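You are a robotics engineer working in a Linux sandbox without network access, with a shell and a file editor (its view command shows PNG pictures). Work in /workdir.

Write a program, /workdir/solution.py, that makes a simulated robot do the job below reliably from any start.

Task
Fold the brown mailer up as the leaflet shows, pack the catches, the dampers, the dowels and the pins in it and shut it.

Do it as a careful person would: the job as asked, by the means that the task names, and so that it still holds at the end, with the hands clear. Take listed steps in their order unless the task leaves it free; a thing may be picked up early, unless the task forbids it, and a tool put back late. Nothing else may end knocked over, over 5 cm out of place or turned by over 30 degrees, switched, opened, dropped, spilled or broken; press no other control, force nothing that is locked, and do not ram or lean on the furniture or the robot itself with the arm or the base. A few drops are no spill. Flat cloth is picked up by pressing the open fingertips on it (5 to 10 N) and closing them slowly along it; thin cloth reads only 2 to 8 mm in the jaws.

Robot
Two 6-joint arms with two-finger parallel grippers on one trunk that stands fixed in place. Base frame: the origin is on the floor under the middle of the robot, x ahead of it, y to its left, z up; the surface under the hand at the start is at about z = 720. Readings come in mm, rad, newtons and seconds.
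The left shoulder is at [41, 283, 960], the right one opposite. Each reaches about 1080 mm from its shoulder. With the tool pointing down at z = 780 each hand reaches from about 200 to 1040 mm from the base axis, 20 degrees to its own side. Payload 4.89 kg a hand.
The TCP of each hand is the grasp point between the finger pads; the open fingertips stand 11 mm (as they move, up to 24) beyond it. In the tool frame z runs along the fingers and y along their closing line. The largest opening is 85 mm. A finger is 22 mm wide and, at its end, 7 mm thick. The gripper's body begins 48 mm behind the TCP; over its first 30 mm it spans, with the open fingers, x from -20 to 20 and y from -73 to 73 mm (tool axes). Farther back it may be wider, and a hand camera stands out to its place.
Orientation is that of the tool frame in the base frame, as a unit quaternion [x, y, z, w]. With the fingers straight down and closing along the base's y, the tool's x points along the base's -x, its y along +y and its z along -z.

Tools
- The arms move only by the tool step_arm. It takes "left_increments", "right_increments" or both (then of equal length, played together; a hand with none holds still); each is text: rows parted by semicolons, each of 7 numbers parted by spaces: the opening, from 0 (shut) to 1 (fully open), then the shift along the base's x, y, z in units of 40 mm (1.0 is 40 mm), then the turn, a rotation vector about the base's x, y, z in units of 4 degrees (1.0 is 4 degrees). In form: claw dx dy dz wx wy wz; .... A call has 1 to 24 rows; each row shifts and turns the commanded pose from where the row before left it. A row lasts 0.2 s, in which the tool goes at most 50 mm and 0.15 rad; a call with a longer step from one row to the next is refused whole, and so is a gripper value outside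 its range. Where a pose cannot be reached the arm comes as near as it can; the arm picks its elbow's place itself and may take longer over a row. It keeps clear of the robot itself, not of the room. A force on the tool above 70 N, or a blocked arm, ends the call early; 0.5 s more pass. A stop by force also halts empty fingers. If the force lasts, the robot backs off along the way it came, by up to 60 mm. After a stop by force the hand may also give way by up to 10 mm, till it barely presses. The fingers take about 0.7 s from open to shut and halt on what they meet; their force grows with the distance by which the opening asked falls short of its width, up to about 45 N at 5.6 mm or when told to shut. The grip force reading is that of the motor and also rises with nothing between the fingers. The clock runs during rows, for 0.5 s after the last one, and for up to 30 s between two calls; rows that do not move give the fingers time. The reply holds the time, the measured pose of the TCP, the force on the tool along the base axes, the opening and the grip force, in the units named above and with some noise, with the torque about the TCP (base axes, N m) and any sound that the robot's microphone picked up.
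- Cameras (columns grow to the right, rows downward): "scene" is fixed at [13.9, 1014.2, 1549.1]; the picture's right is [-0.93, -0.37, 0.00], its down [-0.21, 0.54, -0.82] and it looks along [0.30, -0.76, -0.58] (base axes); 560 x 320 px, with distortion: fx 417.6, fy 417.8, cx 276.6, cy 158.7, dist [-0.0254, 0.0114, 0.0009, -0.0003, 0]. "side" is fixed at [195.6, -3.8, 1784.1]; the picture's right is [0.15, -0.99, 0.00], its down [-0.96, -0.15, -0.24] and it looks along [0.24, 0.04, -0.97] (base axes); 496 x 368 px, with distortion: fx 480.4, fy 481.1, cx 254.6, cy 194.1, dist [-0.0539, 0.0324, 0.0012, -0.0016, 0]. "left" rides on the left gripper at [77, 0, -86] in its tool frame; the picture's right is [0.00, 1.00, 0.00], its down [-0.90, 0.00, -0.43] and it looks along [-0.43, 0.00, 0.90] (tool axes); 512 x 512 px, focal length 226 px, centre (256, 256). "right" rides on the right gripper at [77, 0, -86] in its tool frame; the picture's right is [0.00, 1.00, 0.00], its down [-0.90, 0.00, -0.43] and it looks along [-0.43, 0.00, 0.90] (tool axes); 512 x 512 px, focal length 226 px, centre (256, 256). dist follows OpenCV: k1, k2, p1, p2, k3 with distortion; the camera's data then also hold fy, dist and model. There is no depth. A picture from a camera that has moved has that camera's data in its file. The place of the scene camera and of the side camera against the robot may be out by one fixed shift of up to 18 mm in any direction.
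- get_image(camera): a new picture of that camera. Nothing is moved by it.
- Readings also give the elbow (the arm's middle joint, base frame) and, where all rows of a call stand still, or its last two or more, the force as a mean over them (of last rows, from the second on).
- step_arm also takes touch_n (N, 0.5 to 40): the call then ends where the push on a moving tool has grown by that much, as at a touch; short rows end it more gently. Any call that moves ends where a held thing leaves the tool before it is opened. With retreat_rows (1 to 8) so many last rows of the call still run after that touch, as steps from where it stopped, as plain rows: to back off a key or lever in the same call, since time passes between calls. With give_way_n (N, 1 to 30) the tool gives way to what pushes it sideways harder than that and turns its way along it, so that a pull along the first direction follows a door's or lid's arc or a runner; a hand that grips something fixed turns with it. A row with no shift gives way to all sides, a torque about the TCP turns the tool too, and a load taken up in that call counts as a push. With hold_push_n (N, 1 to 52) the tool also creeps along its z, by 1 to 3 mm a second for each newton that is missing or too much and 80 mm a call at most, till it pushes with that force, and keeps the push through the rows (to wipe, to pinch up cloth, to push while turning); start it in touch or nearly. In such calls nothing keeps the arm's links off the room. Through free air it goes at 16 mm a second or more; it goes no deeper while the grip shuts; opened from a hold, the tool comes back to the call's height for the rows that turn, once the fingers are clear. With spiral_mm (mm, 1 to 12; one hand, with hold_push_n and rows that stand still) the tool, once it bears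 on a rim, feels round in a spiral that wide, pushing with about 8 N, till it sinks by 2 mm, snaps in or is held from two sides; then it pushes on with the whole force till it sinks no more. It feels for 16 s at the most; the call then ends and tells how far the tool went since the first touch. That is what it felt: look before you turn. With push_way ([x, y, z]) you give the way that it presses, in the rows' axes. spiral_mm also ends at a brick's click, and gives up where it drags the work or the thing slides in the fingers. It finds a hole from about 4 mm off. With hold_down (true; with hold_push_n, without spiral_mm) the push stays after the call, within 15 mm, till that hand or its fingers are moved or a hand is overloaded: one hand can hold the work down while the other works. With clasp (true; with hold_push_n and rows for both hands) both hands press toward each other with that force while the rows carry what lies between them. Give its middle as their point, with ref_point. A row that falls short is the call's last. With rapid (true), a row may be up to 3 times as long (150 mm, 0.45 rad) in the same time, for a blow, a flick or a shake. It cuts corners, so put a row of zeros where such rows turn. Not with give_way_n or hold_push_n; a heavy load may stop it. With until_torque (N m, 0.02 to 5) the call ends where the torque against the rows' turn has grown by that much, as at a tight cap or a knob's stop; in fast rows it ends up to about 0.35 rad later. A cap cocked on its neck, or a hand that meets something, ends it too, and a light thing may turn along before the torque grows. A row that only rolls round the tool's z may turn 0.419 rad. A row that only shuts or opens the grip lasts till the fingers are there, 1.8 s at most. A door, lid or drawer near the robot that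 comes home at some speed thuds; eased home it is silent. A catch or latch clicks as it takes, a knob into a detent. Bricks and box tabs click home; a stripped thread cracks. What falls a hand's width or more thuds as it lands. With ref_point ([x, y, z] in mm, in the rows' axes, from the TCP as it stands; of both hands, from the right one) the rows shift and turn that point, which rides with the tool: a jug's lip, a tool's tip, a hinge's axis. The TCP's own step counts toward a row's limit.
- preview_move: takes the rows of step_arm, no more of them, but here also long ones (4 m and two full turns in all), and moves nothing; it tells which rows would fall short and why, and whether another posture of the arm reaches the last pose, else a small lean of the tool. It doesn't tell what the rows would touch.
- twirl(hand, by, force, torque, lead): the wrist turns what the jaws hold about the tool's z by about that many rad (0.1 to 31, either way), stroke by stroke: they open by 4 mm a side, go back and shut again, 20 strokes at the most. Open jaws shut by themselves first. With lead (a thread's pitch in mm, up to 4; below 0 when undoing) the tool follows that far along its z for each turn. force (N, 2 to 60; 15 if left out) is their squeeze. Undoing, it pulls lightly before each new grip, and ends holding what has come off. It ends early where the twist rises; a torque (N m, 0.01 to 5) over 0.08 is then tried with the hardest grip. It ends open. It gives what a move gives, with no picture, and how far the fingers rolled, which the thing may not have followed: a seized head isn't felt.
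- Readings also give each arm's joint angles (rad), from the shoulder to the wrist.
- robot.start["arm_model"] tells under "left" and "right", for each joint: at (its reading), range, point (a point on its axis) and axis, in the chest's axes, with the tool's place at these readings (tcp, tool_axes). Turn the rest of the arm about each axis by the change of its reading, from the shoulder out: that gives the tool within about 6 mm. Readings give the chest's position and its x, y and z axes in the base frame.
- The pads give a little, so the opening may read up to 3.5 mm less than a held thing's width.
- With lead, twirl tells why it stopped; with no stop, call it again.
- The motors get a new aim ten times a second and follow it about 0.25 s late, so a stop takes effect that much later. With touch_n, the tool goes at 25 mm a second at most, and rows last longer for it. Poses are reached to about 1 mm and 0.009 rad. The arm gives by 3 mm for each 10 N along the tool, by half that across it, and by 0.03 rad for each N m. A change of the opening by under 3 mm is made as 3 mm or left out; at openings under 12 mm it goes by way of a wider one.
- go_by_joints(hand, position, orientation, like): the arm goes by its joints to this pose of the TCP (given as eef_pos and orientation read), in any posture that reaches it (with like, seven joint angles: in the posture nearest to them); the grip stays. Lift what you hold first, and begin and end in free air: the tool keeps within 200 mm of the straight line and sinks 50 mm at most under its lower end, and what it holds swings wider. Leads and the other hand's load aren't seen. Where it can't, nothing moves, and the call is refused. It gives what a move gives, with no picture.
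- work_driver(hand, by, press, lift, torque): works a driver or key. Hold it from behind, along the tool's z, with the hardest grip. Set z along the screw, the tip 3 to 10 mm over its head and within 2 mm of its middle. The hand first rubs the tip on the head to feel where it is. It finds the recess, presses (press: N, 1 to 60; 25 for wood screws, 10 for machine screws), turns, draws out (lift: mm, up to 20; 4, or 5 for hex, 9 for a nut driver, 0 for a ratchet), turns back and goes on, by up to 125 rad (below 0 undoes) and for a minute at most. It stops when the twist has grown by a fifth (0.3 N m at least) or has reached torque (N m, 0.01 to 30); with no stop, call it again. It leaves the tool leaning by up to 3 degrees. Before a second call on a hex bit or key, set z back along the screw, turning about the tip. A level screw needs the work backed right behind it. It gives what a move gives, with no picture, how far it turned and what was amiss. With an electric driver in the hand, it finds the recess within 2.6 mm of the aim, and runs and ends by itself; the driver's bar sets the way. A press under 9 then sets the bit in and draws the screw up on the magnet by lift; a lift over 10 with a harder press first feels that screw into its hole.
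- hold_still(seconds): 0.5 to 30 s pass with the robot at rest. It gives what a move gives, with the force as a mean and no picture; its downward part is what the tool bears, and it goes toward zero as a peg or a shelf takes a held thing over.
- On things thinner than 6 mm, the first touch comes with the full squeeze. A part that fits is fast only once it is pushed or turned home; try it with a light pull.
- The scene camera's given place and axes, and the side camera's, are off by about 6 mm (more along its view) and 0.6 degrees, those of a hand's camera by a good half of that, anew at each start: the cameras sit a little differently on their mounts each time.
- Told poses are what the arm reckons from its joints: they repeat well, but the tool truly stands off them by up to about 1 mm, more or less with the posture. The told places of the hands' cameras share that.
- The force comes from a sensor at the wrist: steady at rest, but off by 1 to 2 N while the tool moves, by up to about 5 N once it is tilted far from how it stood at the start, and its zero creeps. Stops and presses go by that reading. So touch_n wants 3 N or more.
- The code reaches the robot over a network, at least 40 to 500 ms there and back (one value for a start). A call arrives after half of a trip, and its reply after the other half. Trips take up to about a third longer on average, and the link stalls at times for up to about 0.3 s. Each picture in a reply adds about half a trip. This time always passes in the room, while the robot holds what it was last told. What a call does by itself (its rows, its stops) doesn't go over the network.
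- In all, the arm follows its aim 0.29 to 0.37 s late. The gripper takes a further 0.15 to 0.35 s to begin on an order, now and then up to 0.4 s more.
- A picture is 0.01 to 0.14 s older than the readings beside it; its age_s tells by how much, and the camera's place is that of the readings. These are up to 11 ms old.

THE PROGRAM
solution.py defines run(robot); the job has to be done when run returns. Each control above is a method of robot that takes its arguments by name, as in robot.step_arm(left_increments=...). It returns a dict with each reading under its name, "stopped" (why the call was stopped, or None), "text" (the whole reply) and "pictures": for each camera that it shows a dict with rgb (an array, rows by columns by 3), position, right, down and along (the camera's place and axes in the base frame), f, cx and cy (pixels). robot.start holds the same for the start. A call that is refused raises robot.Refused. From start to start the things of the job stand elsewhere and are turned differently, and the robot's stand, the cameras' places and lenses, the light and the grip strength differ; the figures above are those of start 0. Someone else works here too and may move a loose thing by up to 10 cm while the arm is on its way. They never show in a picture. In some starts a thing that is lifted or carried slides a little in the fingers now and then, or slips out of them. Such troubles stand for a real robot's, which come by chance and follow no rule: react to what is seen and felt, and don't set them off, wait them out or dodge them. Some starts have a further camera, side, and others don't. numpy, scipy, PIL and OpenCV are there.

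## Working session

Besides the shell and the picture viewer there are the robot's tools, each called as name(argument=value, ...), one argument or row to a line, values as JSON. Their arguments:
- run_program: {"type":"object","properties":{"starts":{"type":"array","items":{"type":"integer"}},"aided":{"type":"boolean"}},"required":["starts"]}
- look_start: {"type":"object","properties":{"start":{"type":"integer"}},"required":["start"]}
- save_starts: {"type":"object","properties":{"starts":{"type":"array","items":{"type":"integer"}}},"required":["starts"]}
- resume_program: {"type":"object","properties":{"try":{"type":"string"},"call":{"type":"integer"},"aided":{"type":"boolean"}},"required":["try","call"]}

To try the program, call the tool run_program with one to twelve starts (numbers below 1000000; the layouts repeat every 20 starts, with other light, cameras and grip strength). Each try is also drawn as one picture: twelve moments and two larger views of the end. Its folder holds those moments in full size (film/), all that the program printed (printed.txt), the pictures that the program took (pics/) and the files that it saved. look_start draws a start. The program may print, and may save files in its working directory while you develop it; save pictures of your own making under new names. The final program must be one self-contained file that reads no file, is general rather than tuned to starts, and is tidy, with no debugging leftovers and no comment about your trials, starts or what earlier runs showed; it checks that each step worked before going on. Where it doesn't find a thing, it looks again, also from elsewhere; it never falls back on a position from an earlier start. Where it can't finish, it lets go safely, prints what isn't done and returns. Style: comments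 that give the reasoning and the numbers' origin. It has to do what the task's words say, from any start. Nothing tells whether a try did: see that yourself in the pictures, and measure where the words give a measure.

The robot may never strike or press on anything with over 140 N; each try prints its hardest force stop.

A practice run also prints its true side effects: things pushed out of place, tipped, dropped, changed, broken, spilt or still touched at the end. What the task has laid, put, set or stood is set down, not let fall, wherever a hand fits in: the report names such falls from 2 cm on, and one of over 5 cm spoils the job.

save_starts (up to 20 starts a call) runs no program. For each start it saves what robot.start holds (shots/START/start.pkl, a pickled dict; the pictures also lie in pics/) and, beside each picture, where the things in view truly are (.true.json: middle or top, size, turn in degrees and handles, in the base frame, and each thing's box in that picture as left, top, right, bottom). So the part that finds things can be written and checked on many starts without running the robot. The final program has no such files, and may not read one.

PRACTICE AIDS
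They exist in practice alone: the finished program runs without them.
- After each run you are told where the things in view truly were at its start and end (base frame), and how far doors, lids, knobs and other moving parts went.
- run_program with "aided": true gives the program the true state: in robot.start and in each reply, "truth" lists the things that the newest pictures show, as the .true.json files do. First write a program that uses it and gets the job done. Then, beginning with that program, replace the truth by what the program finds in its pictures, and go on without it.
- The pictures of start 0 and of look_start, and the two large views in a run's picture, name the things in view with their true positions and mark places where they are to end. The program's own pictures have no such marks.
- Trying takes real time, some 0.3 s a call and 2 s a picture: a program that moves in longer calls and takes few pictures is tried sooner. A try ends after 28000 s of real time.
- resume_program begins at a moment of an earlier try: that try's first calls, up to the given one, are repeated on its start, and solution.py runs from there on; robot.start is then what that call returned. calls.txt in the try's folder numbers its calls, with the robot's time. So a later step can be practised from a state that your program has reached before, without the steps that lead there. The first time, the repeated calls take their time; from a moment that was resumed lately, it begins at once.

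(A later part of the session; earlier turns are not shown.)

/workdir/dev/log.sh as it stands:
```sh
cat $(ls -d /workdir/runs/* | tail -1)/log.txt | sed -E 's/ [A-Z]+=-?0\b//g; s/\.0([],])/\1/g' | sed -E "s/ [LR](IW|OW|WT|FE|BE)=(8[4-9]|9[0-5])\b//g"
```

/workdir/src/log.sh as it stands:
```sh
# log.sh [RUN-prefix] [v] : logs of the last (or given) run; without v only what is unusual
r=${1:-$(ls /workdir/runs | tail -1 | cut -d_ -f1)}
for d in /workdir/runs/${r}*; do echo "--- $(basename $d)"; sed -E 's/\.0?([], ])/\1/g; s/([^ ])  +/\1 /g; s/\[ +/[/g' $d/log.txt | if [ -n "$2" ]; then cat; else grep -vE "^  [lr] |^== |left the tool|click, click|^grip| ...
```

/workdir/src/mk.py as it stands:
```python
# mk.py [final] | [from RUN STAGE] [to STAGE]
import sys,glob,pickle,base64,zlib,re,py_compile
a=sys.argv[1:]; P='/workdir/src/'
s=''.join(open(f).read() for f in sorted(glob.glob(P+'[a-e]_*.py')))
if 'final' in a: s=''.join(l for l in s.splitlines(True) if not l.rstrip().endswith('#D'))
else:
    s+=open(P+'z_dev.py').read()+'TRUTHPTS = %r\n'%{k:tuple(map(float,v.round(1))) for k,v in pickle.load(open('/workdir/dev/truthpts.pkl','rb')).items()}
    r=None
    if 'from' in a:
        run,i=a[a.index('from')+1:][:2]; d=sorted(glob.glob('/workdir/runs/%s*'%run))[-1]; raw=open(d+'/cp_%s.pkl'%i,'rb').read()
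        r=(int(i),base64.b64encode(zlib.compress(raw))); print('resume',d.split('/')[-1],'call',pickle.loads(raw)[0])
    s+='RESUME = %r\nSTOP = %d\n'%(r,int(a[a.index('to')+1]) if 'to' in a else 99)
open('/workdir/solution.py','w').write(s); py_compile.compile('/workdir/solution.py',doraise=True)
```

run_program(
  starts=[7,19,8,2],
  aided=true,
)

```text
start 7: the program ran to its end; ended at 127 s after 55 calls; force stops 0; side effects: none; picture: runs/054_start7/film.png
truly, at the start (base frame, mm): brown mailer middle [662.0, 110.0, 721.0], turned 97.0 degrees; catches middle [530.0, 300.0, 729.0], turned -40.0 degrees; brown mailer inside top [658.0, 109.0, 723.0], turned 97.0 degrees; dampers middle [633.0, 408.0, 729.0], turned 88.0 degrees; dowels middle [827.0, -225.0, 729.0], turned 100.0 degrees; pins middle [627.0, -274.0, 729.0], turned 107.0 degrees; brown mailer right inner wall middle [639.0, 296.0, 721.0], turned to 0.0 degrees (shut 90.0, open 0.0); brown mailer right wall top middle [642.0, 265.0, 721.0], turned to 0.0 degrees (shut 90.0, open 0.0); brown mailer right outer wall middle [646.0, 235.0, 721.0], turned to -0.0 degrees (shut 90.0, open 0.0); brown mailer right front ear middle [727.0, 237.0, 721.0], turned to -0.0 degrees (shut 90.0, open 0.0); brown mailer right back ear middle [568.0, 217.0, 721.0], turned to 0.0 degrees (shut 90.0, open 0.0); brown mailer front wall middle [742.0, 120.0, 721.0], turned to 0.0 degrees (shut 90.0, open 0.0); brown mailer right lid wing middle [487.0, 196.0, 721.0], turned to 0.0 degrees (shut 90.0, open 0.0); brown mailer back wall middle [581.0, 100.0, 721.0], turned to -0.0 degrees (shut 90.0, open 0.0); brown mailer left lid wing middle [514.0, -16.0, 721.0], turned to 0.0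 degrees (shut 90.0, open 0.0); brown mailer left back ear middle [597.0, -18.0, 721.0], turned to 0.0 degrees (shut 90.0, open 0.0)
truly, at the end (base frame, mm): brown mailer middle [586.0, 0.0, 722.0], turned -91.0 degrees; catches middle [528.0, 450.0, 729.0], turned -90.0 degrees; brown mailer inside top [590.0, 0.0, 723.0], turned -91.0 degrees; dampers middle [633.0, 408.0, 729.0], turned 88.0 degrees; dowels middle [827.0, -225.0, 729.0], turned 100.0 degrees; pins middle [708.0, -330.0, 729.0], turned 90.0 degrees; brown mailer right inner wall middle [584.0, -187.0, 722.0], turned to 0.0 degrees (shut 90.0, open 0.0); brown mailer left inner wall middle [588.0, 187.0, 722.0], turned to 0.0 degrees (shut 90.0, open 0.0); brown mailer right wall top middle [584.0, -157.0, 722.0], turned to 0.1 degrees (shut 90.0, open 0.0); brown mailer left wall top middle [588.0, 157.0, 722.0], turned to 0.1 degrees (shut 90.0, open 0.0); brown mailer right back ear middle [665.0, -119.0, 722.0], turned to 0.2 degrees (shut 90.0, open 0.0); brown mailer right outer wall middle [585.0, -126.0, 722.0], turned to -0.0 degrees (shut 90.0, open 0.0); brown mailer left back ear middle [668.0, 118.0, 722.0], turned to 0.1 degrees (shut 90.0, open 0.0); brown mailer left outer wall middle [588.0, 126.0, 722.0], turned to -0.0 degrees (shut 90.0, open 0.0); brown mailer right lid wing middle [747.0, -109.0, 722.0], turned to 0.0 degrees (shut 90.0, open 0.0); brown mailer left lid wing middle [750.0, 105.0, 722.0], turned to 0.0 degrees (shut 90.0, open 0.0)
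truly, parts that move: brown mailer right inner wall turns from 90 (shut) to 0 (open) degrees: 0 at the start, 0 to 0 on the way, 0 at the end; brown mailer right wall top turns from 90 (shut) to 0 (open) degrees: 0 at the start, 0 to 0.1 on the way, 0.1 at the end; brown mailer right outer wall turns from 90 (shut) to 0 (open) degrees: -0 at the start, -0 to -0 on the way, -0 at the end; brown mailer right front ear turns from 90 (shut) to 0 (open) degrees: -0 at the start, -0 to -0 on the way, 0 at the end; brown mailer right back ear turns from 90 (shut) to 0 (open) degrees: 0 at the start, 0 to 0.2 on the way, 0.2 at the end; brown mailer front wall turns from 90 (shut) to 0 (open) degrees: 0 at the start, 0 to 0 on the way, 0 at the end; brown mailer right lid wing turns from 90 (shut) to 0 (open) degrees: 0 at the start, 0 to 0 on the way, 0 at the end; brown mailer back wall turns from 90 (shut) to 0 (open) degrees: -0 at the start, -0 to -0 on the way, -0 at the end

start 19: the program ran to its end; ended at 158 s after 71 calls; force stops 0; side effects: none; picture: runs/054_start19/film.png
truly, at the start (base frame, mm): brown mailer middle [472.0, -94.0, 721.0], turned 20.0 degrees; catches middle [391.0, 368.0, 729.0], turned -116.0 degrees; brown mailer inside top [471.0, -90.0, 723.0], turned 20.0 degrees; dampers middle [525.0, 344.0, 729.0], turned -27.0 degrees; dowels middle [534.0, -358.0, 729.0], turned 105.0 degrees; pins middle [357.0, -382.0, 729.0], turned 144.0 degrees; brown mailer right lid wing middle [517.0, 95.0, 721.0], turned to 0.0 degrees (shut 90.0, open 0.0); brown mailer right back ear middle [556.0, 22.0, 721.0], turned to 0.0 degrees (shut 90.0, open 0.0); brown mailer tuck flap middle [390.0, 129.0, 721.0], turned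 to -0.0 degrees (shut 90.0, open 0.0); brown mailer lid middle [416.0, 58.0, 721.0], turned to -0.0 degrees (shut 90.0, open 0.0); mailer leaflet middle [799.0, 10.0, 853.0], turned -90.0 degrees; brown mailer right inner wall middle [648.0, -29.0, 721.0], turned to 0.0 degrees (shut 90.0, open 0.0); brown mailer right wall top middle [619.0, -40.0, 721.0], turned to 0.0 degrees (shut 90.0, open 0.0); brown mailer back wall middle [444.0, -17.0, 721.0], turned to -0.0 degrees (shut 90.0, open 0.0); brown mailer right outer wall middle [590.0, -50.0, 721.0], turned to -0.0 degrees (shut 90.0, open 0.0); brown mailer left lid wing middle [316.0, 22.0, 721.0], turned to 0.0 degrees (shut 90.0, open 0.0)
truly, at the end (base frame, mm): brown mailer middle [419.0, 1.0, 722.0], turned -88.0 degrees; catches middle [470.0, 445.0, 729.0], turned -90.0 degrees; brown mailer inside top [423.0, 1.0, 723.0], turned -88.0 degrees; dampers middle [569.0, 344.0, 729.0], turned -90.0 degrees; dowels middle [549.0, -376.0, 729.0], turned 90.0 degrees; pins middle [469.0, -457.0, 729.0], turned 90.0 degrees; brown mailer left inner wall middle [413.0, 188.0, 722.0], turned to 0.0 degrees (shut 90.0, open 0.0); brown mailer right inner wall middle [424.0, -186.0, 722.0], turned to -0.0 degrees (shut 90.0, open 0.0); brown mailer left wall top middle [414.0, 158.0, 722.0], turned to 0.1 degrees (shut 90.0, open 0.0); brown mailer right wall top middle [423.0, -156.0, 722.0], turned to 0.1 degrees (shut 90.0, open 0.0); brown mailer left outer wall middle [415.0, 127.0, 722.0], turned to 0.0 degrees (shut 90.0, open 0.0); brown mailer right outer wall middle [422.0, -125.0, 722.0], turned to 0.0 degrees (shut 90.0, open 0.0); brown mailer left back ear middle [495.0, 122.0, 722.0], turned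 to 0.2 degrees (shut 90.0, open 0.0); brown mailer right back ear middle [502.0, -115.0, 722.0], turned to 0.0 degrees (shut 90.0, open 0.0); brown mailer right front ear middle [342.0, -120.0, 722.0], turned to 0.0 degrees (shut 90.0, open 0.0); brown mailer left front ear middle [335.0, 117.0, 722.0], turned to 0.0 degrees (shut 90.0, open 0.0)
truly, parts that move: brown mailer right lid wing turns from 90 (shut) to 0 (open) degrees: 0 at the start, 0 to 0 on the way, 0 at the end; brown mailer right back ear turns from 90 (shut) to 0 (open) degrees: 0 at the start, 0 to 0 on the way, 0 at the end; brown mailer tuck flap turns from 90 (shut) to 0 (open) degrees: -0 at the start, -0 to -0 on the way, 0 at the end; brown mailer lid turns from 90 (shut) to 0 (open) degrees: -0 at the start, -0 to -0 on the way, 0 at the end; brown mailer right inner wall turns from 90 (shut) to 0 (open) degrees: 0 at the start, 0 to 0 on the way, -0 at the end; brown mailer right wall top turns from 90 (shut) to 0 (open) degrees: 0 at the start, 0 to 0.1 on the way, 0.1 at the end; brown mailer back wall turns from 90 (shut) to 0 (open) degrees: -0 at the start, -0 to -0 on the way, -0 at the end; brown mailer right outer wall turns from 90 (shut) to 0 (open) degrees: -0 at the start, -0 to -0 on the way, 0 at the end

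start 8: the program ran to its end; ended at 162 s after 65 calls; force stops 0; side effects: none; picture: runs/054_start8/film.png
truly, at the start (base frame, mm): brown mailer middle [680.0, -158.0, 721.0], turned 100.0 degrees; catches middle [574.0, 116.0, 729.0], turned 12.0 degrees; brown mailer inside top [676.0, -159.0, 723.0], turned 100.0 degrees; dampers middle [647.0, 196.0, 729.0], turned 145.0 degrees; dowels middle [718.0, -478.0, 729.0], turned -124.0 degrees; pins middle [462.0, -318.0, 729.0], turned -169.0 degrees; brown mailer right inner wall middle [646.0, 26.0, 721.0], turned to 0.0 degrees (shut 90.0, open 0.0); brown mailer right wall top middle [651.0, -4.0, 721.0], turned to 0.0 degrees (shut 90.0, open 0.0); brown mailer right outer wall middle [657.0, -34.0, 721.0], turned to -0.0 degrees (shut 90.0, open 0.0); brown mailer right front ear middle [737.0, -27.0, 721.0], turned to -0.0 degrees (shut 90.0, open 0.0); brown mailer right back ear middle [579.0, -56.0, 721.0], turned to 0.0 degrees (shut 90.0, open 0.0); brown mailer left inner wall middle [714.0, -342.0, 721.0], turned to 0.0 degrees (shut 90.0, open 0.0); brown mailer left wall top middle [708.0, -312.0, 721.0], turned to 0.0 degrees (shut 90.0, open 0.0); brown mailer right lid wing middle [501.0, -82.0, 721.0], turned to 0.0 degrees (shut 90.0, open 0.0); brown mailer left back ear middle [622.0, -289.0, 721.0], turned to 0.0 degrees (shut 90.0, open 0.0); brown mailer left lid wing middle [539.0, -293.0, 721.0], turned to 0.0 degrees (shut 90.0, open 0.0)
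truly, at the end (base frame, mm): brown mailer middle [542.0, 0.0, 721.0], turned -92.0 degrees; catches middle [775.0, 185.0, 729.0], turned 90.0 degrees; brown mailer inside top [546.0, 0.0, 723.0], turned -92.0 degrees; dampers middle [716.0, 285.0, 729.0], turned 90.0 degrees; dowels middle [718.0, -478.0, 729.0], turned -124.0 degrees; pins middle [479.0, -415.0, 729.0], turned -90.0 degrees; brown mailer left inner wall middle [547.0, 187.0, 722.0], turned to -0.0 degrees (shut 90.0, open 0.0); brown mailer right inner wall middle [537.0, -187.0, 722.0], turned to 0.0 degrees (shut 90.0, open 0.0); brown mailer left wall top middle [547.0, 157.0, 722.0], turned to 0.2 degrees (shut 90.0, open 0.0); brown mailer right wall top middle [538.0, -157.0, 722.0], turned to 0.1 degrees (shut 90.0, open 0.0); brown mailer right back ear middle [619.0, -121.0, 722.0], turned to 0.2 degrees (shut 90.0, open 0.0); brown mailer left outer wall middle [546.0, 126.0, 722.0], turned to 0.0 degrees (shut 90.0, open 0.0); brown mailer right outer wall middle [539.0, -126.0, 721.0], turned to -0.0 degrees (shut 90.0, open 0.0); brown mailer left back ear middle [626.0, 116.0, 722.0], turned to 0.0 degrees (shut 90.0, open 0.0); brown mailer right lid wing middle [701.0, -112.0, 722.0], turned to 0.0 degrees (shut 90.0, open 0.0); brown mailer left front ear middle [465.0, 121.0, 722.0], turned to 0.0 degrees (shut 90.0, open 0.0)
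truly, parts that move: brown mailer right inner wall turns from 90 (shut) to 0 (open) degrees: 0 at the start, 0 to 0 on the way, 0 at the end; brown mailer right wall top turns from 90 (shut) to 0 (open) degrees: 0 at the start, 0 to 0.1 on the way, 0.1 at the end; brown mailer right outer wall turns from 90 (shut) to 0 (open) degrees: -0 at the start, -0 to -0 on the way, -0 at the end; brown mailer right front ear turns from 90 (shut) to 0 (open) degrees: -0 at the start, -0 to -0 on the way, 0 at the end; brown mailer right back ear turns from 90 (shut) to 0 (open) degrees: 0 at the start, 0 to 0.2 on the way, 0.2 at the end; brown mailer left inner wall turns from 90 (shut) to 0 (open) degrees: 0 at the start, 0 to 0 on the way, -0 at the end; brown mailer left wall top turns from 90 (shut) to 0 (open) degrees: 0 at the start, 0 to 0.2 on the way, 0.2 at the end; brown mailer right lid wing turns from 90 (shut) to 0 (open) degrees: 0 at the start, 0 to 0 on the way, 0 at the end

start 2: the program ran to its end; ended at 138 s after 53 calls; force stops 0; side effects: none; picture: runs/054_start2/film.png
truly, at the start (base frame, mm): brown mailer middle [589.0, 59.0, 721.0], turned 138.0 degrees; catches middle [547.0, 315.0, 729.0], turned 77.0 degrees; brown mailer inside top [587.0, 57.0, 723.0], turned 138.0 degrees; dampers middle [689.0, 275.0, 729.0], turned -37.0 degrees; dowels middle [547.0, -398.0, 729.0], turned -127.0 degrees; pins middle [628.0, -331.0, 729.0], turned -77.0 degrees; brown mailer right front ear middle [554.0, 198.0, 721.0], turned to -0.0 degrees (shut 90.0, open 0.0); brown mailer left lid wing middle [561.0, -133.0, 721.0], turned to 0.0 degrees (shut 90.0, open 0.0); brown mailer front wall middle [644.0, 120.0, 721.0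], turned to 0.0 degrees (shut 90.0, open 0.0); brown mailer left back ear middle [624.0, -79.0, 721.0], turned to 0.0 degrees (shut 90.0, open 0.0); brown mailer right outer wall middle [495.0, 143.0, 721.0], turned to -0.0 degrees (shut 90.0, open 0.0); brown mailer right wall top middle [472.0, 164.0, 721.0], turned to 0.0 degrees (shut 90.0, open 0.0); brown mailer right inner wall middle [450.0, 184.0, 721.0], turned to 0.0 degrees (shut 90.0, open 0.0); brown mailer tuck flap middle [431.0, -118.0, 721.0], turned to -0.0 degrees (shut 90.0, open 0.0); brown mailer left front ear middle [731.0, 40.0, 721.0], turned to -0.0 degrees (shut 90.0, open 0.0); mailer leaflet middle [919.0, 82.0, 853.0], turned -75.0 degrees
truly, at the end (base frame, mm): brown mailer middle [539.0, 0.0, 722.0], turned -91.0 degrees; catches middle [537.0, 421.0, 729.0], turned 90.0 degrees; brown mailer inside top [543.0, 0.0, 723.0], turned -91.0 degrees; dampers middle [699.0, 301.0, 729.0], turned -90.0 degrees; dowels middle [547.0, -398.0, 729.0], turned -127.0 degrees; pins middle [628.0, -331.0, 729.0], turned -77.0 degrees; brown mailer right inner wall middle [536.0, -187.0, 722.0], turned to 0.0 degrees (shut 90.0, open 0.0); brown mailer left inner wall middle [541.0, 187.0, 722.0], turned to 0.0 degrees (shut 90.0, open 0.0); brown mailer right wall top middle [537.0, -157.0, 722.0], turned to 0.1 degrees (shut 90.0, open 0.0); brown mailer left wall top middle [541.0, 157.0, 722.0], turned to 0.1 degrees (shut 90.0, open 0.0); brown mailer right back ear middle [617.0, -120.0, 722.0], turned to 0.1 degrees (shut 90.0, open 0.0); brown mailer right outer wall middle [537.0, -126.0, 722.0], turned to 0.0 degrees (shut 90.0, open 0.0); brown mailer left outer wall middle [540.0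, 126.0, 722.0], turned to 0.0 degrees (shut 90.0, open 0.0); brown mailer left back ear middle [620.0, 117.0, 722.0], turned to 0.0 degrees (shut 90.0, open 0.0); brown mailer right lid wing middle [700.0, -109.0, 722.0], turned to 0.0 degrees (shut 90.0, open 0.0); brown mailer left lid wing middle [702.0, 105.0, 722.0], turned to 0.0 degrees (shut 90.0, open 0.0)
truly, parts that move: brown mailer right front ear turns from 90 (shut) to 0 (open) degrees: -0 at the start, -0 to -0 on the way, 0 at the end; brown mailer left lid wing turns from 90 (shut) to 0 (open) degrees: 0 at the start, 0 to 0 on the way, 0 at the end; brown mailer front wall turns from 90 (shut) to 0 (open) degrees: 0 at the start, 0 to 0 on the way, 0 at the end; brown mailer left back ear turns from 90 (shut) to 0 (open) degrees: 0 at the start, 0 to 0 on the way, 0 at the end; brown mailer right outer wall turns from 90 (shut) to 0 (open) degrees: -0 at the start, -0 to -0 on the way, 0 at the end; brown mailer right wall top turns from 90 (shut) to 0 (open) degrees: 0 at the start, 0 to 0.1 on the way, 0.1 at the end; brown mailer right inner wall turns from 90 (shut) to 0 (open) degrees: 0 at the start, 0 to 0 on the way, 0 at the end; brown mailer tuck flap turns from 90 (shut) to 0 (open) degrees: -0 at the start, -0 to -0 on the way, 0 at the end
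```

```bash
cd /workdir; sh src/log.sh 054 v
```

```text
--- 054_start19
== 0 finding the things at call 0
#10 survey [472.8 -96.1 20.2] ag 0.99 [-0.2 -2.2 -0 ] 
[0.4 2.7 5.4 0 0.1 -0.1] [-1.1 -0.9 -3.2 0.2 -0.2 -0.2] 255 603 -591 [703 20 0] []
bench 419 0 20.3
== 1 laying the blank ready at call 10
#12 pins [359.3 -382.4 143.8] q 0.78 0.92 [2.1 1 9 0.2 0 ]
park pins [359.3 -382.4] [470 -456] -15
grip pins 52 16.3
NOTE #18 ["r8 (right hand): touchs line, as far along as the tool got"]
#21 catches [390.4 366.8 -116.7] q 0.89 0.94 [-1.3 -0 9 0.7 0 ]
park catches [390.4 366.8] [470 444] 0
grip catches 66 16.8
NOTE #27 ["r7 (left hand): touchs line, as far along as the tool got"]
#30 dowels [536.2 -359.5 105.4] q 0.89 0.93 [2.1 1.7 9 -0.4 0 ]
park dowels [536.2 -359.5] [550 -376] 0
grip dowels 55.2 16.6
#39 dampers [525.5 343.6 -26.4] q 0.87 0.94 [-0.6 0.1 9 -0.6 0 ]
park dampers [525.5 343.6] [570 344] 0
grip dampers 70 16.3
NOTE #45 ["r8 (left hand): touchs line, as far along as the tool got"]
#49 review [472.6 -95.8 20.2] ag 0.99 [-0.3 -1.8 -0 ] 
stroke (1, 1, 180) 9 [455.7 -86.9 -3.6]
#53 cage [472.7 -95.7 20.2] ag 0.95 [-0.1 -1.8 -0 ] 
table [0.7 -0.3]
  l [0.1 0.4 0.1] F [1 2 -4] 50.4
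  r [-0.4 0.8 0.6] F [-0 0 -4] 50.4
#59 review [458.3 -88.2 -2.7] ag 0.99 [0.9 -2 0.1] 
stroke (-1, 1, 180) 31 [419 -0 -90]
#63 cage [457.1 -88.2 -3.1] ag 0.76 [-0.4 -2 -0.3] 
table [-0 -0]
  l [-0.5 -0.3 -1 ] F [1 -1 -7] 50.8
  r [-0.3 0.6 0.4] F [0 1 -4] 50.4
#71 review [418.6 -1.2 -88.2] ag 0.99 [2 0.1 0.1] 
== 2 the back and front walls at call 71
--- 054_start2
== 0 finding the things at call 0
#10 survey [590.4 58.4 138.5] ag 0.98 [-1.6 0.2 0.2] 
[-0.6 -1.1 1.5 0.1 -0.1 0.2] [0.4 -3 -1.3 -0.2 -0.1 0 ] 402 609 -594 [827 60 15] []
bench 536 0 26.0
== 1 laying the blank ready at call 10
#12 catches [546.4 313.9 77 ] q 0.92 0.94 [1.3 -0.3 9 -0 0 ]
park catches [546.4 313.9] [537 421] 0
grip catches 65.9 21.2
#21 dampers [688.4 273.5 -37.2] q 0.84 0.94 [-0.4 1.5 9 0.2 0 ]
park dampers [688.4 273.5] [697 301] 0
grip dampers 69.8 20.8
#31 review [590.5 58.8 138.6] ag 0.98 [-1.4 -0.2 0.2] 
stroke (1, -1, 0) 16 [565 61.4 183.4]
#35 cage [589.6 58.2 138.5] ag 0.87 [-1.2 0.9 0.2] 
table [0.1 -0.5]
  l [0.3 -0.3 0.4] F [-0 -0 -2] 49.9
  r [-1.4 0.3 0.3] F [-0 1 -3] 50.3
#41 review [568.2 60.2 182.7] ag 0.98 [-1.3 1.2 0.1] 
stroke (-1, -1, 0) 31 [536 0 270]
#45 cage [568 61.1 182.5] ag 0.93 [-1.1 0.2 -0.1] 
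table [-0.2 -0.4]
  l [0.4 -0.6 1.1] F [-2 -0 -3] 49.9
  r [-0.5 0.7 0.1] F [1 -0 -3] 49.9
#53 review [539.7 -1.5 269.4] ag 0.99 [1.2 1.2 0.1] 
== 2 the back and front walls at call 53
--- 054_start7
== 0 finding the things at call 0
#10 survey [662.7 110.2 96.9] ag 0.96 [0.2 -0.8 -0.3] 
[-1 -3.4 2.2 -0.2 -0.2 0.3] [-3.1 -2.6 2.1 0.3 -0.3 -0 ] 453 609 -585 [891 40 5] []
bench 587 0 38.3
== 1 laying the blank ready at call 10
#13 catches [530.6 299.6 -39.8] q 0.93 0.94 [-0.7 -0.1 9 -0.2 0 ]
park catches [530.6 299.6] [528 450] 0
grip catches 65.9 26.6
#22 pins [627.3 -272.6 106.3] q 0.99 0.92 [-1.3 0.7 9 0.7 0 ]
park pins [627.3 -272.6] [708 -330] 0
grip pins 51.9 27.5
#32 review [662.9 110.3 97 ] ag 0.99 [0.2 -1.1 -0.2] 
stroke (1, -1, 0) 30 [622.4 97.3 183.5]
#36 cage [662 109.8 97 ] ag 0.94 [-0.1 -0 -0.2] 
table [-0.4 -0.5]
  l [0.5 -0.1 0.1] F [-1 -0 -2] 50.4
  r [0.3 -0.3 -0.2] F [1 -0 -3] 50.0
#43 review [625.7 98.2 182.5] ag 0.99 [-1.7 0.2 -0.4] 
stroke (-1, -1, 0) 31 [587 0 270]
#47 cage [623.4 98.9 182.5] ag 0.78 [0.6 -0.7 -0.4] 
table [-0.1 -0.5]
  l [1 -0.2 0 ] F [-1 1 -3] 50.0
  r [-0.7 -0.2 -0.7] F [0 -1 -3] 50.4
#55 review [586.4 0.4 269.1] ag 0.99 [-0.5 0.4 -0.3] 
== 2 the back and front walls at call 55
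--- 054_start8
== 0 finding the things at call 0
#10 survey [679.1 -158.6 100.2] ag 1.00 [-0.5 0.6 -0.4] 
[1.1 -3 5.8 0 0.1 0.7] [-0.2 -1.1 -6.5 0.1 -0.1 -0.1] 402 507 -690 [847 -30 -4] []
bench 536 0 45.0
== 1 laying the blank ready at call 10
#13 pins [461 -316.1 -169.9] q 0.91 0.92 [-0.7 2.1 9 0.9 0 ]
park pins [461 -316.1] [477 -415] 0
grip pins 52 30.0
#22 dampers [647.4 196.8 144.3] q 0.89 0.94 [-0.1 0.9 9 0.7 0 ]
park dampers [647.4 196.8] [717 285] 0
grip dampers 70 29.9
#32 catches [575.6 114.3 12.4] q 0.89 0.94 [-1.2 2 9 -0.4 0 ]
park catches [575.6 114.3] [777 185] 0
grip catches 66 30.0
#42 review [679.2 -158.4 100.3] ag 0.99 [-0.3 0.7 -0.3] 
stroke (1, -1, 0) 29 [605.6 -39.8 183.6]
#46 cage [679.8 -158.8 100.2] ag 0.97 [-0.8 0.2 -0.4] 
table [-0.2 -0.4]
  l [-1 -0.4 0.3] F [-1 1 -4] 50.0
  r [0.2 0.5 1.1] F [0 1 -2] 50.0
#53 review [605.4 -40 182.7] ag 0.98 [0.3 0.1 -0.3] 
stroke (-1, -1, 0) 31 [536 0 270]
#57 cage [604.8 -40.2 182.9] ag 0.82 [0.9 0.3 -0.2] 
table [0.2 -0.3]
  l [-0.4 0.7 0.1] F [-2 0 -4] 50.0
  r [0.9 -0.2 0.3] F [2 1 -3] 50.0
#65 review [542.5 -0.6 268.1] ag 0.99 [0.4 0.5 -0.3] 
== 2 the back and front walls at call 65
```

```bash
cd /workdir; python3 src/mk.py
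```

```text
(no output)
```

run_program(
  starts=[21,23,27,34],
  aided=true,
)

```text
start 21: the program ran to its end; ended at 398 s after 164 calls; force stops 0; side effects: none; picture: runs/055_start21/film.png
truly, at the start (base frame, mm): brown mailer middle [507.0, -3.0, 721.0], turned -88.0 degrees; catches middle [620.0, 397.0, 729.0], turned 134.0 degrees; brown mailer inside top [511.0, -3.0, 723.0], turned -88.0 degrees; dampers middle [739.0, 194.0, 729.0], turned -147.0 degrees; dowels middle [759.0, -211.0, 729.0], turned 106.0 degrees; pins middle [666.0, -372.0, 729.0], turned 55.0 degrees; brown mailer right lid wing middle [672.0, -105.0, 721.0], turned to 0.0 degrees (shut 90.0, open 0.0); brown mailer right back ear middle [591.0, -119.0, 721.0], turned to 0.0 degrees (shut 90.0, open 0.0); brown mailer right inner wall middle [512.0, -190.0, 721.0], turned to 0.0 degrees (shut 90.0, open 0.0); brown mailer right wall top middle [512.0, -159.0, 721.0], turned to 0.0 degrees (shut 90.0, open 0.0); brown mailer right outer wall middle [511.0, -129.0, 721.0], turned to -0.0 degrees (shut 90.0, open 0.0); brown mailer left back ear middle [584.0, 118.0, 721.0], turned to 0.0 degrees (shut 90.0, open 0.0); brown mailer left lid wing middle [666.0, 109.0, 721.0], turned to 0.0 degrees (shut 90.0, open 0.0); brown mailer lid middle [668.0, 2.0, 721.0], turned to -0.0 degrees (shut 90.0, open 0.0); brown mailer left inner wall middle [501.0, 184.0, 721.0], turned to 0.0 degrees (shut 90.0, open 0.0); brown mailer left wall top middle [502.0, 154.0, 721.0], turned to 0.0 degrees (shut 90.0, open 0.0)
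truly, at the end (base frame, mm): brown mailer middle [542.0, 3.0, 721.0], turned -92.0 degrees; catches middle [620.0, 397.0, 729.0], turned 134.0 degrees; brown mailer inside top [546.0, 3.0, 723.0], turned -92.0 degrees; dampers middle [718.0, 285.0, 729.0], turned -90.0 degrees; dowels middle [759.0, -211.0, 729.0], turned 106.0 degrees; pins middle [666.0, -372.0, 729.0], turned 55.0 degrees; brown mailer right lid wing middle [643.0, -108.0, 817.0], turned to -1.4 degrees (shut 90.0, open 0.0); brown mailer left lid wing middle [651.0, 106.0, 817.0], turned to 0.2 degrees (shut 90.0, open 0.0); brown mailer right inner wall middle [538.0, -105.0, 782.0], turned to 65.7 degrees (shut 90.0, open 0.0); brown mailer right wall top middle [537.0, -130.0, 768.0], turned to 39.2 degrees (shut 90.0, open 0.0); brown mailer left inner wall middle [550.0, 186.0, 748.0], turned to 1.1 degrees (shut 90.0, open 0.0); brown mailer left back ear middle [593.0, 103.0, 755.0], turned to 71.7 degrees (shut 90.0, open 0.0); brown mailer right back ear middle [585.0, -103.0, 755.0], turned to 67.8 degrees (shut 90.0, open 0.0); brown mailer left wall top middle [549.0, 157.0, 739.0], turned to 1.1 degrees (shut 90.0, open 0.0); brown mailer right outer wall middle [538.0, -113.0, 743.0], turned to 50.6 degrees (shut 90.0, open 0.0); brown mailer tuck flap middle [682.0, -3.0, 884.0], turned to -0.8 degrees (shut 90.0, open 0.0)
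truly, parts that move: brown mailer right lid wing turns from 90 (shut) to 0 (open) degrees: 0 at the start, -1.6 to 0.1 on the way, -1.4 at the end; brown mailer right back ear turns from 90 (shut) to 0 (open) degrees: 0 at the start, -0.1 to 128.6 on the way, 67.8 at the end; brown mailer right inner wall turns from 90 (shut) to 0 (open) degrees: 0 at the start, 0 to 110.7 on the way, 65.7 at the end; brown mailer right wall top turns from 90 (shut) to 0 (open) degrees: 0 at the start, 0 to 87.4 on the way, 39.2 at the end; brown mailer right outer wall turns from 90 (shut) to 0 (open) degrees: -0 at the start, -0.3 to 90 on the way, 50.6 at the end; brown mailer left back ear turns from 90 (shut) to 0 (open) degrees: 0 at the start, 0 to 133 on the way, 71.7 at the end; brown mailer left lid wing turns from 90 (shut) to 0 (open) degrees: 0 at the start, 0 to 0.3 on the way, 0.2 at the end; brown mailer lid turns from 90 (shut) to 0 (open) degrees: -0 at the start, -0.3 to 6.7 on the way, 0.4 at the end

start 23: the program ran to its end; ended at 694 s after 210 calls; force stops 1, the hardest at 75 N; side effects: wr box front is still touched; wr box left inner is still touched; picture: runs/055_start23/film.png
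truly, at the start (base frame, mm): brown mailer middle [453.0, -140.0, 721.0], turned -45.0 degrees; catches middle [408.0, 297.0, 729.0], turned -27.0 degrees; brown mailer inside top [455.0, -137.0, 723.0], turned -45.0 degrees; dampers middle [530.0, 266.0, 729.0], turned 44.0 degrees; dowels middle [493.0, -481.0, 729.0], turned -1.0 degrees; pins middle [392.0, -318.0, 729.0], turned -58.0 degrees; brown mailer tuck flap middle [620.0, 29.0, 721.0], turned to -0.0 degrees (shut 90.0, open 0.0); brown mailer lid middle [567.0, -25.0, 721.0], turned to -0.0 degrees (shut 90.0, open 0.0); brown mailer left lid wing middle [491.0, 51.0, 721.0], turned to 0.0 degrees (shut 90.0, open 0.0); brown mailer right lid wing middle [643.0, -100.0, 721.0], turned to 0.0 degrees (shut 90.0, open 0.0); brown mailer right inner wall middle [585.0, -272.0, 721.0], turned to 0.0 degrees (shut 90.0, open 0.0); brown mailer right wall top middle [564.0, -250.0, 721.0], turned to 0.0 degrees (shut 90.0, open 0.0); brown mailer back wall middle [510.0, -82.0, 721.0], turned to -0.0 degrees (shut 90.0, open 0.0); brown mailer right front ear middle [480.0, -280.0, 721.0], turned to -0.0 degrees (shut 90.0, open 0.0); brown mailer right outer wall middle [542.0, -229.0, 721.0], turned to -0.0 degrees (shut 90.0, open 0.0); brown mailer left back ear middle [425.0, 1.0, 721.0], turned to 0.0 degrees (shut 90.0, open 0.0)
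truly, at the end (base frame, mm): brown mailer middle [453.0, -2.0, 722.0], turned -92.0 degrees; catches middle [497.0, 406.0, 729.0], turned -90.0 degrees; brown mailer inside top [457.0, -2.0, 723.0], turned -92.0 degrees; dampers middle [577.0, 325.0, 729.0], turned 90.0 degrees; dowels middle [493.0, -481.0, 729.0], turned -1.0 degrees; pins middle [580.0, -395.0, 729.0], turned -90.0 degrees; brown mailer left inner wall middle [457.0, 97.0, 777.0], turned to 12.4 degrees (shut 90.0, open 0.0); brown mailer front wall middle [400.0, 0.0, 749.0], turned to 90.1 degrees (shut 90.0, open 0.0); brown mailer left wall top middle [458.0, 126.0, 767.0], turned to 97.8 degrees (shut 90.0, open 0.0); brown mailer left front ear middle [427.0, 95.0, 748.0], turned to 86.8 degrees (shut 90.0, open 0.0); brown mailer left outer wall middle [458.0, 113.0, 744.0], turned to 53.8 degrees (shut 90.0, open 0.0); brown mailer right front ear middle [420.0, -96.0, 749.0], turned to 89.5 degrees (shut 90.0, open 0.0); brown mailer left lid wing middle [514.0, 103.0, 830.0], turned to 0.2 degrees (shut 90.0, open 0.0); brown mailer right inner wall middle [450.0, -93.0, 751.0], turned to 92.0 degrees (shut 90.0, open 0.0); brown mailer right wall top middle [450.0, -97.0, 778.0], turned to 87.2 degrees (shut 90.0, open 0.0); brown mailer right outer wall middle [450.0, -100.0, 750.0], turned to 89.5 degrees (shut 90.0, open 0.0)
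truly, parts that move: brown mailer tuck flap turns from 90 (shut) to 0 (open) degrees: -0 at the start, -1.9 to 0.6 on the way, -0.9 at the end; brown mailer lid turns from 90 (shut) to 0 (open) degrees: -0 at the start, -0.4 to 6.1 on the way, 0.3 at the end; brown mailer left lid wing turns from 90 (shut) to 0 (open) degrees: 0 at the start, 0 to 0.3 on the way, 0.2 at the end; brown mailer right lid wing turns from 90 (shut) to 0 (open) degrees: 0 at the start, -0.1 to 0.1 on the way, -0 at the end; brown mailer right inner wall turns from 90 (shut) to 0 (open) degrees: 0 at the start, 0 to 108.4 on the way, 92 at the end; brown mailer right wall top turns from 90 (shut) to 0 (open) degrees: 0 at the start, 0 to 94.5 on the way, 87.2 at the end; brown mailer back wall turns from 90 (shut) to 0 (open) degrees: -0 at the start, -0 to 134.7 on the way, 88.2 at the end; brown mailer right front ear turns from 90 (shut) to 0 (open) degrees: -0 at the start, -0.4 to 151.7 on the way, 89.5 at the end

start 27: the program ran to its end; ended at 587 s after 212 calls; force stops 0; side effects: wr box front is still touched; picture: runs/055_start27/film.png
truly, at the start (base frame, mm): brown mailer middle [662.0, 110.0, 721.0], turned 97.0 degrees; catches middle [530.0, 300.0, 729.0], turned -40.0 degrees; brown mailer inside top [658.0, 109.0, 723.0], turned 97.0 degrees; dampers middle [633.0, 408.0, 729.0], turned 88.0 degrees; dowels middle [827.0, -225.0, 729.0], turned 100.0 degrees; pins middle [627.0, -274.0, 729.0], turned 107.0 degrees; brown mailer right inner wall middle [639.0, 296.0, 721.0], turned to 0.0 degrees (shut 90.0, open 0.0); brown mailer right wall top middle [642.0, 265.0, 721.0], turned to 0.0 degrees (shut 90.0, open 0.0); brown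 mailer right outer wall middle [646.0, 235.0, 721.0], turned to -0.0 degrees (shut 90.0, open 0.0); brown mailer right front ear middle [727.0, 237.0, 721.0], turned to -0.0 degrees (shut 90.0, open 0.0); brown mailer right back ear middle [568.0, 217.0, 721.0], turned to 0.0 degrees (shut 90.0, open 0.0); brown mailer right lid wing middle [487.0, 196.0, 721.0], turned to 0.0 degrees (shut 90.0, open 0.0); brown mailer front wall middle [742.0, 120.0, 721.0], turned to 0.0 degrees (shut 90.0, open 0.0); brown mailer back wall middle [581.0, 100.0, 721.0], turned to -0.0 degrees (shut 90.0, open 0.0); brown mailer left lid wing middle [514.0, -16.0, 721.0], turned to 0.0 degrees (shut 90.0, open 0.0); brown mailer left back ear middle [597.0, -18.0, 721.0], turned to 0.0 degrees (shut 90.0, open 0.0)
truly, at the end (base frame, mm): brown mailer middle [601.0, -3.0, 721.0], turned -91.0 degrees; catches middle [529.0, 443.0, 729.0], turned -90.0 degrees; brown mailer inside top [605.0, -3.0, 723.0], turned -91.0 degrees; dampers middle [633.0, 408.0, 729.0], turned 88.0 degrees; dowels middle [827.0, -225.0, 729.0], turned 100.0 degrees; pins middle [707.0, -337.0, 729.0], turned 90.0 degrees; brown mailer front wall middle [547.0, -2.0, 749.0], turned to 90.0 degrees (shut 90.0, open 0.0); brown mailer right inner wall middle [599.0, -94.0, 750.0], turned to 93.5 degrees (shut 90.0, open 0.0); brown mailer right wall top middle [599.0, -98.0, 777.0], turned to 85.7 degrees (shut 90.0, open 0.0); brown mailer right outer wall middle [599.0, -101.0, 749.0], turned to 89.5 degrees (shut 90.0, open 0.0); brown mailer right back ear middle [631.0, -98.0, 749.0], turned to 89.4 degrees (shut 90.0, open 0.0); brown mailer back wall middle [656.0, -3.0, 749.0], turned to 87.5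 degrees (shut 90.0, open 0.0); brown mailer lid middle [659.0, -3.0, 829.0], turned to 0.5 degrees (shut 90.0, open 0.0); brown mailer left front ear middle [571.0, 97.0, 748.0], turned to 80.8 degrees (shut 90.0, open 0.0); brown mailer right lid wing middle [657.0, -110.0, 830.0], turned to -0.2 degrees (shut 90.0, open 0.0); brown mailer left lid wing middle [661.0, 104.0, 830.0], turned to 0.1 degrees (shut 90.0, open 0.0)
truly, parts that move: brown mailer right inner wall turns from 90 (shut) to 0 (open) degrees: 0 at the start, 0 to 109.9 on the way, 93.5 at the end; brown mailer right wall top turns from 90 (shut) to 0 (open) degrees: 0 at the start, 0 to 90.1 on the way, 85.7 at the end; brown mailer right outer wall turns from 90 (shut) to 0 (open) degrees: -0 at the start, -0.4 to 90.3 on the way, 89.5 at the end; brown mailer right front ear turns from 90 (shut) to 0 (open) degrees: -0 at the start, -0.2 to 141.3 on the way, 89.5 at the end; brown mailer right back ear turns from 90 (shut) to 0 (open) degrees: 0 at the start, -0.1 to 134.7 on the way, 89.4 at the end; brown mailer right lid wing turns from 90 (shut) to 0 (open) degrees: 0 at the start, -0.3 to 0.2 on the way, -0.2 at the end; brown mailer front wall turns from 90 (shut) to 0 (open) degrees: 0 at the start, -0.5 to 108.9 on the way, 90 at the end; brown mailer back wall turns from 90 (shut) to 0 (open) degrees: -0 at the start, -0 to 134.5 on the way, 87.5 at the end

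start 34: the program ran to its end; ended at 626 s after 223 calls; force stops 0; side effects: wr box front is still touched; picture: runs/055_start34/film.png
truly, at the start (base frame, mm): brown mailer middle [490.0, 51.0, 721.0], turned 32.0 degrees; catches middle [653.0, 255.0, 729.0], turned -97.0 degrees; brown mailer inside top [488.0, 55.0, 723.0], turned 32.0 degrees; dampers middle [553.0, 401.0, 729.0], turned 102.0 degrees; dowels middle [391.0, -332.0, 729.0], turned -75.0 degrees; pins middle [543.0, -248.0, 729.0], turned -6.0 degrees; brown mailer front wall middle [533.0, -18.0, 721.0], turned to 0.0 degrees (shut 90.0, open 0.0); mailer leaflet middle [844.0, -22.0, 853.0], turned -90.0 degrees; brown mailer right front ear middle [633.0, 46.0, 721.0], turned to -0.0 degrees (shut 90.0, open 0.0); brown mailer left front ear middle [432.0, -79.0, 721.0], turned to -0.0 degrees (shut 90.0, open 0.0); brown mailer right outer wall middle [597.0, 118.0, 721.0], turned to -0.0 degrees (shut 90.0, open 0.0); brown mailer left outer wall middle [383.0, -15.0, 721.0], turned to -0.0 degrees (shut 90.0, open 0.0); brown mailer right inner wall middle [649.0, 150.0, 721.0], turned to 0.0 degrees (shut 90.0, open 0.0); brown mailer right wall top middle [624.0, 134.0, 721.0], turned to 0.0 degrees (shut 90.0, open 0.0); brown mailer left wall top middle [357.0, -31.0, 721.0], turned to 0.0 degrees (shut 90.0, open 0.0); brown mailer right lid wing middle [496.0, 246.0, 721.0], turned to 0.0 degrees (shut 90.0, open 0.0)
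truly, at the end (base frame, mm): brown mailer middle [463.0, 2.0, 722.0], turned -91.0 degrees; catches middle [678.0, 267.0, 729.0], turned -90.0 degrees; brown mailer inside top [467.0, 2.0, 723.0], turned -91.0 degrees; dampers middle [553.0, 401.0, 729.0], turned 102.0 degrees; dowels middle [477.0, -413.0, 729.0], turned -90.0 degrees; pins middle [595.0, -313.0, 729.0], turned -90.0 degrees; brown mailer front wall middle [409.0, 3.0, 749.0], turned to 90.0 degrees (shut 90.0, open 0.0); brown mailer right inner wall middle [462.0, -89.0, 750.0], turned to 93.4 degrees (shut 90.0, open 0.0); brown mailer right wall top middle [462.0, -93.0, 777.0], turned to 85.8 degrees (shut 90.0, open 0.0); brown mailer right outer wall middle [462.0, -96.0, 749.0], turned to 89.5 degrees (shut 90.0, open 0.0); brown mailer right back ear middle [493.0, -93.0, 749.0], turned to 89.4 degrees (shut 90.0, open 0.0); brown mailer back wall middle [518.0, 2.0, 749.0], turned to 87.3 degrees (shut 90.0, open 0.0); brown mailer lid middle [522.0, 2.0, 829.0], turned to 0.3 degrees (shut 90.0, open 0.0); brown mailer left front ear middle [433.0, 102.0, 748.0], turned to 79.7 degrees (shut 90.0, open 0.0); brown mailer right lid wing middle [520.0, -105.0, 830.0], turned to 0.0 degrees (shut 90.0, open 0.0); brown mailer left lid wing middle [523.0, 109.0, 830.0], turned to 0.2 degrees (shut 90.0, open 0.0)
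truly, parts that move: brown mailer front wall turns from 90 (shut) to 0 (open) degrees: 0 at the start, -0.4 to 105.4 on the way, 90 at the end; brown mailer right front ear turns from 90 (shut) to 0 (open) degrees: -0 at the start, -0 to 141.6 on the way, 89.5 at the end; brown mailer left front ear turns from 90 (shut) to 0 (open) degrees: -0 at the start, -0 to 142.1 on the way, 79.7 at the end; brown mailer right outer wall turns from 90 (shut) to 0 (open) degrees: -0 at the start, -0.2 to 90.4 on the way, 89.5 at the end; brown mailer left outer wall turns from 90 (shut) to 0 (open) degrees: -0 at the start, -0.2 to 41.8 on the way, 17.1 at the end; brown mailer right inner wall turns from 90 (shut) to 0 (open) degrees: 0 at the start, 0 to 110.6 on the way, 93.4 at the end; brown mailer right wall top turns from 90 (shut) to 0 (open) degrees: 0 at the start, 0 to 90.6 on the way, 85.8 at the end; brown mailer left wall top turns from 90 (shut) to 0 (open) degrees: 0 at the start, -0.9 to 1.9 on the way, -0.9 at the end
```

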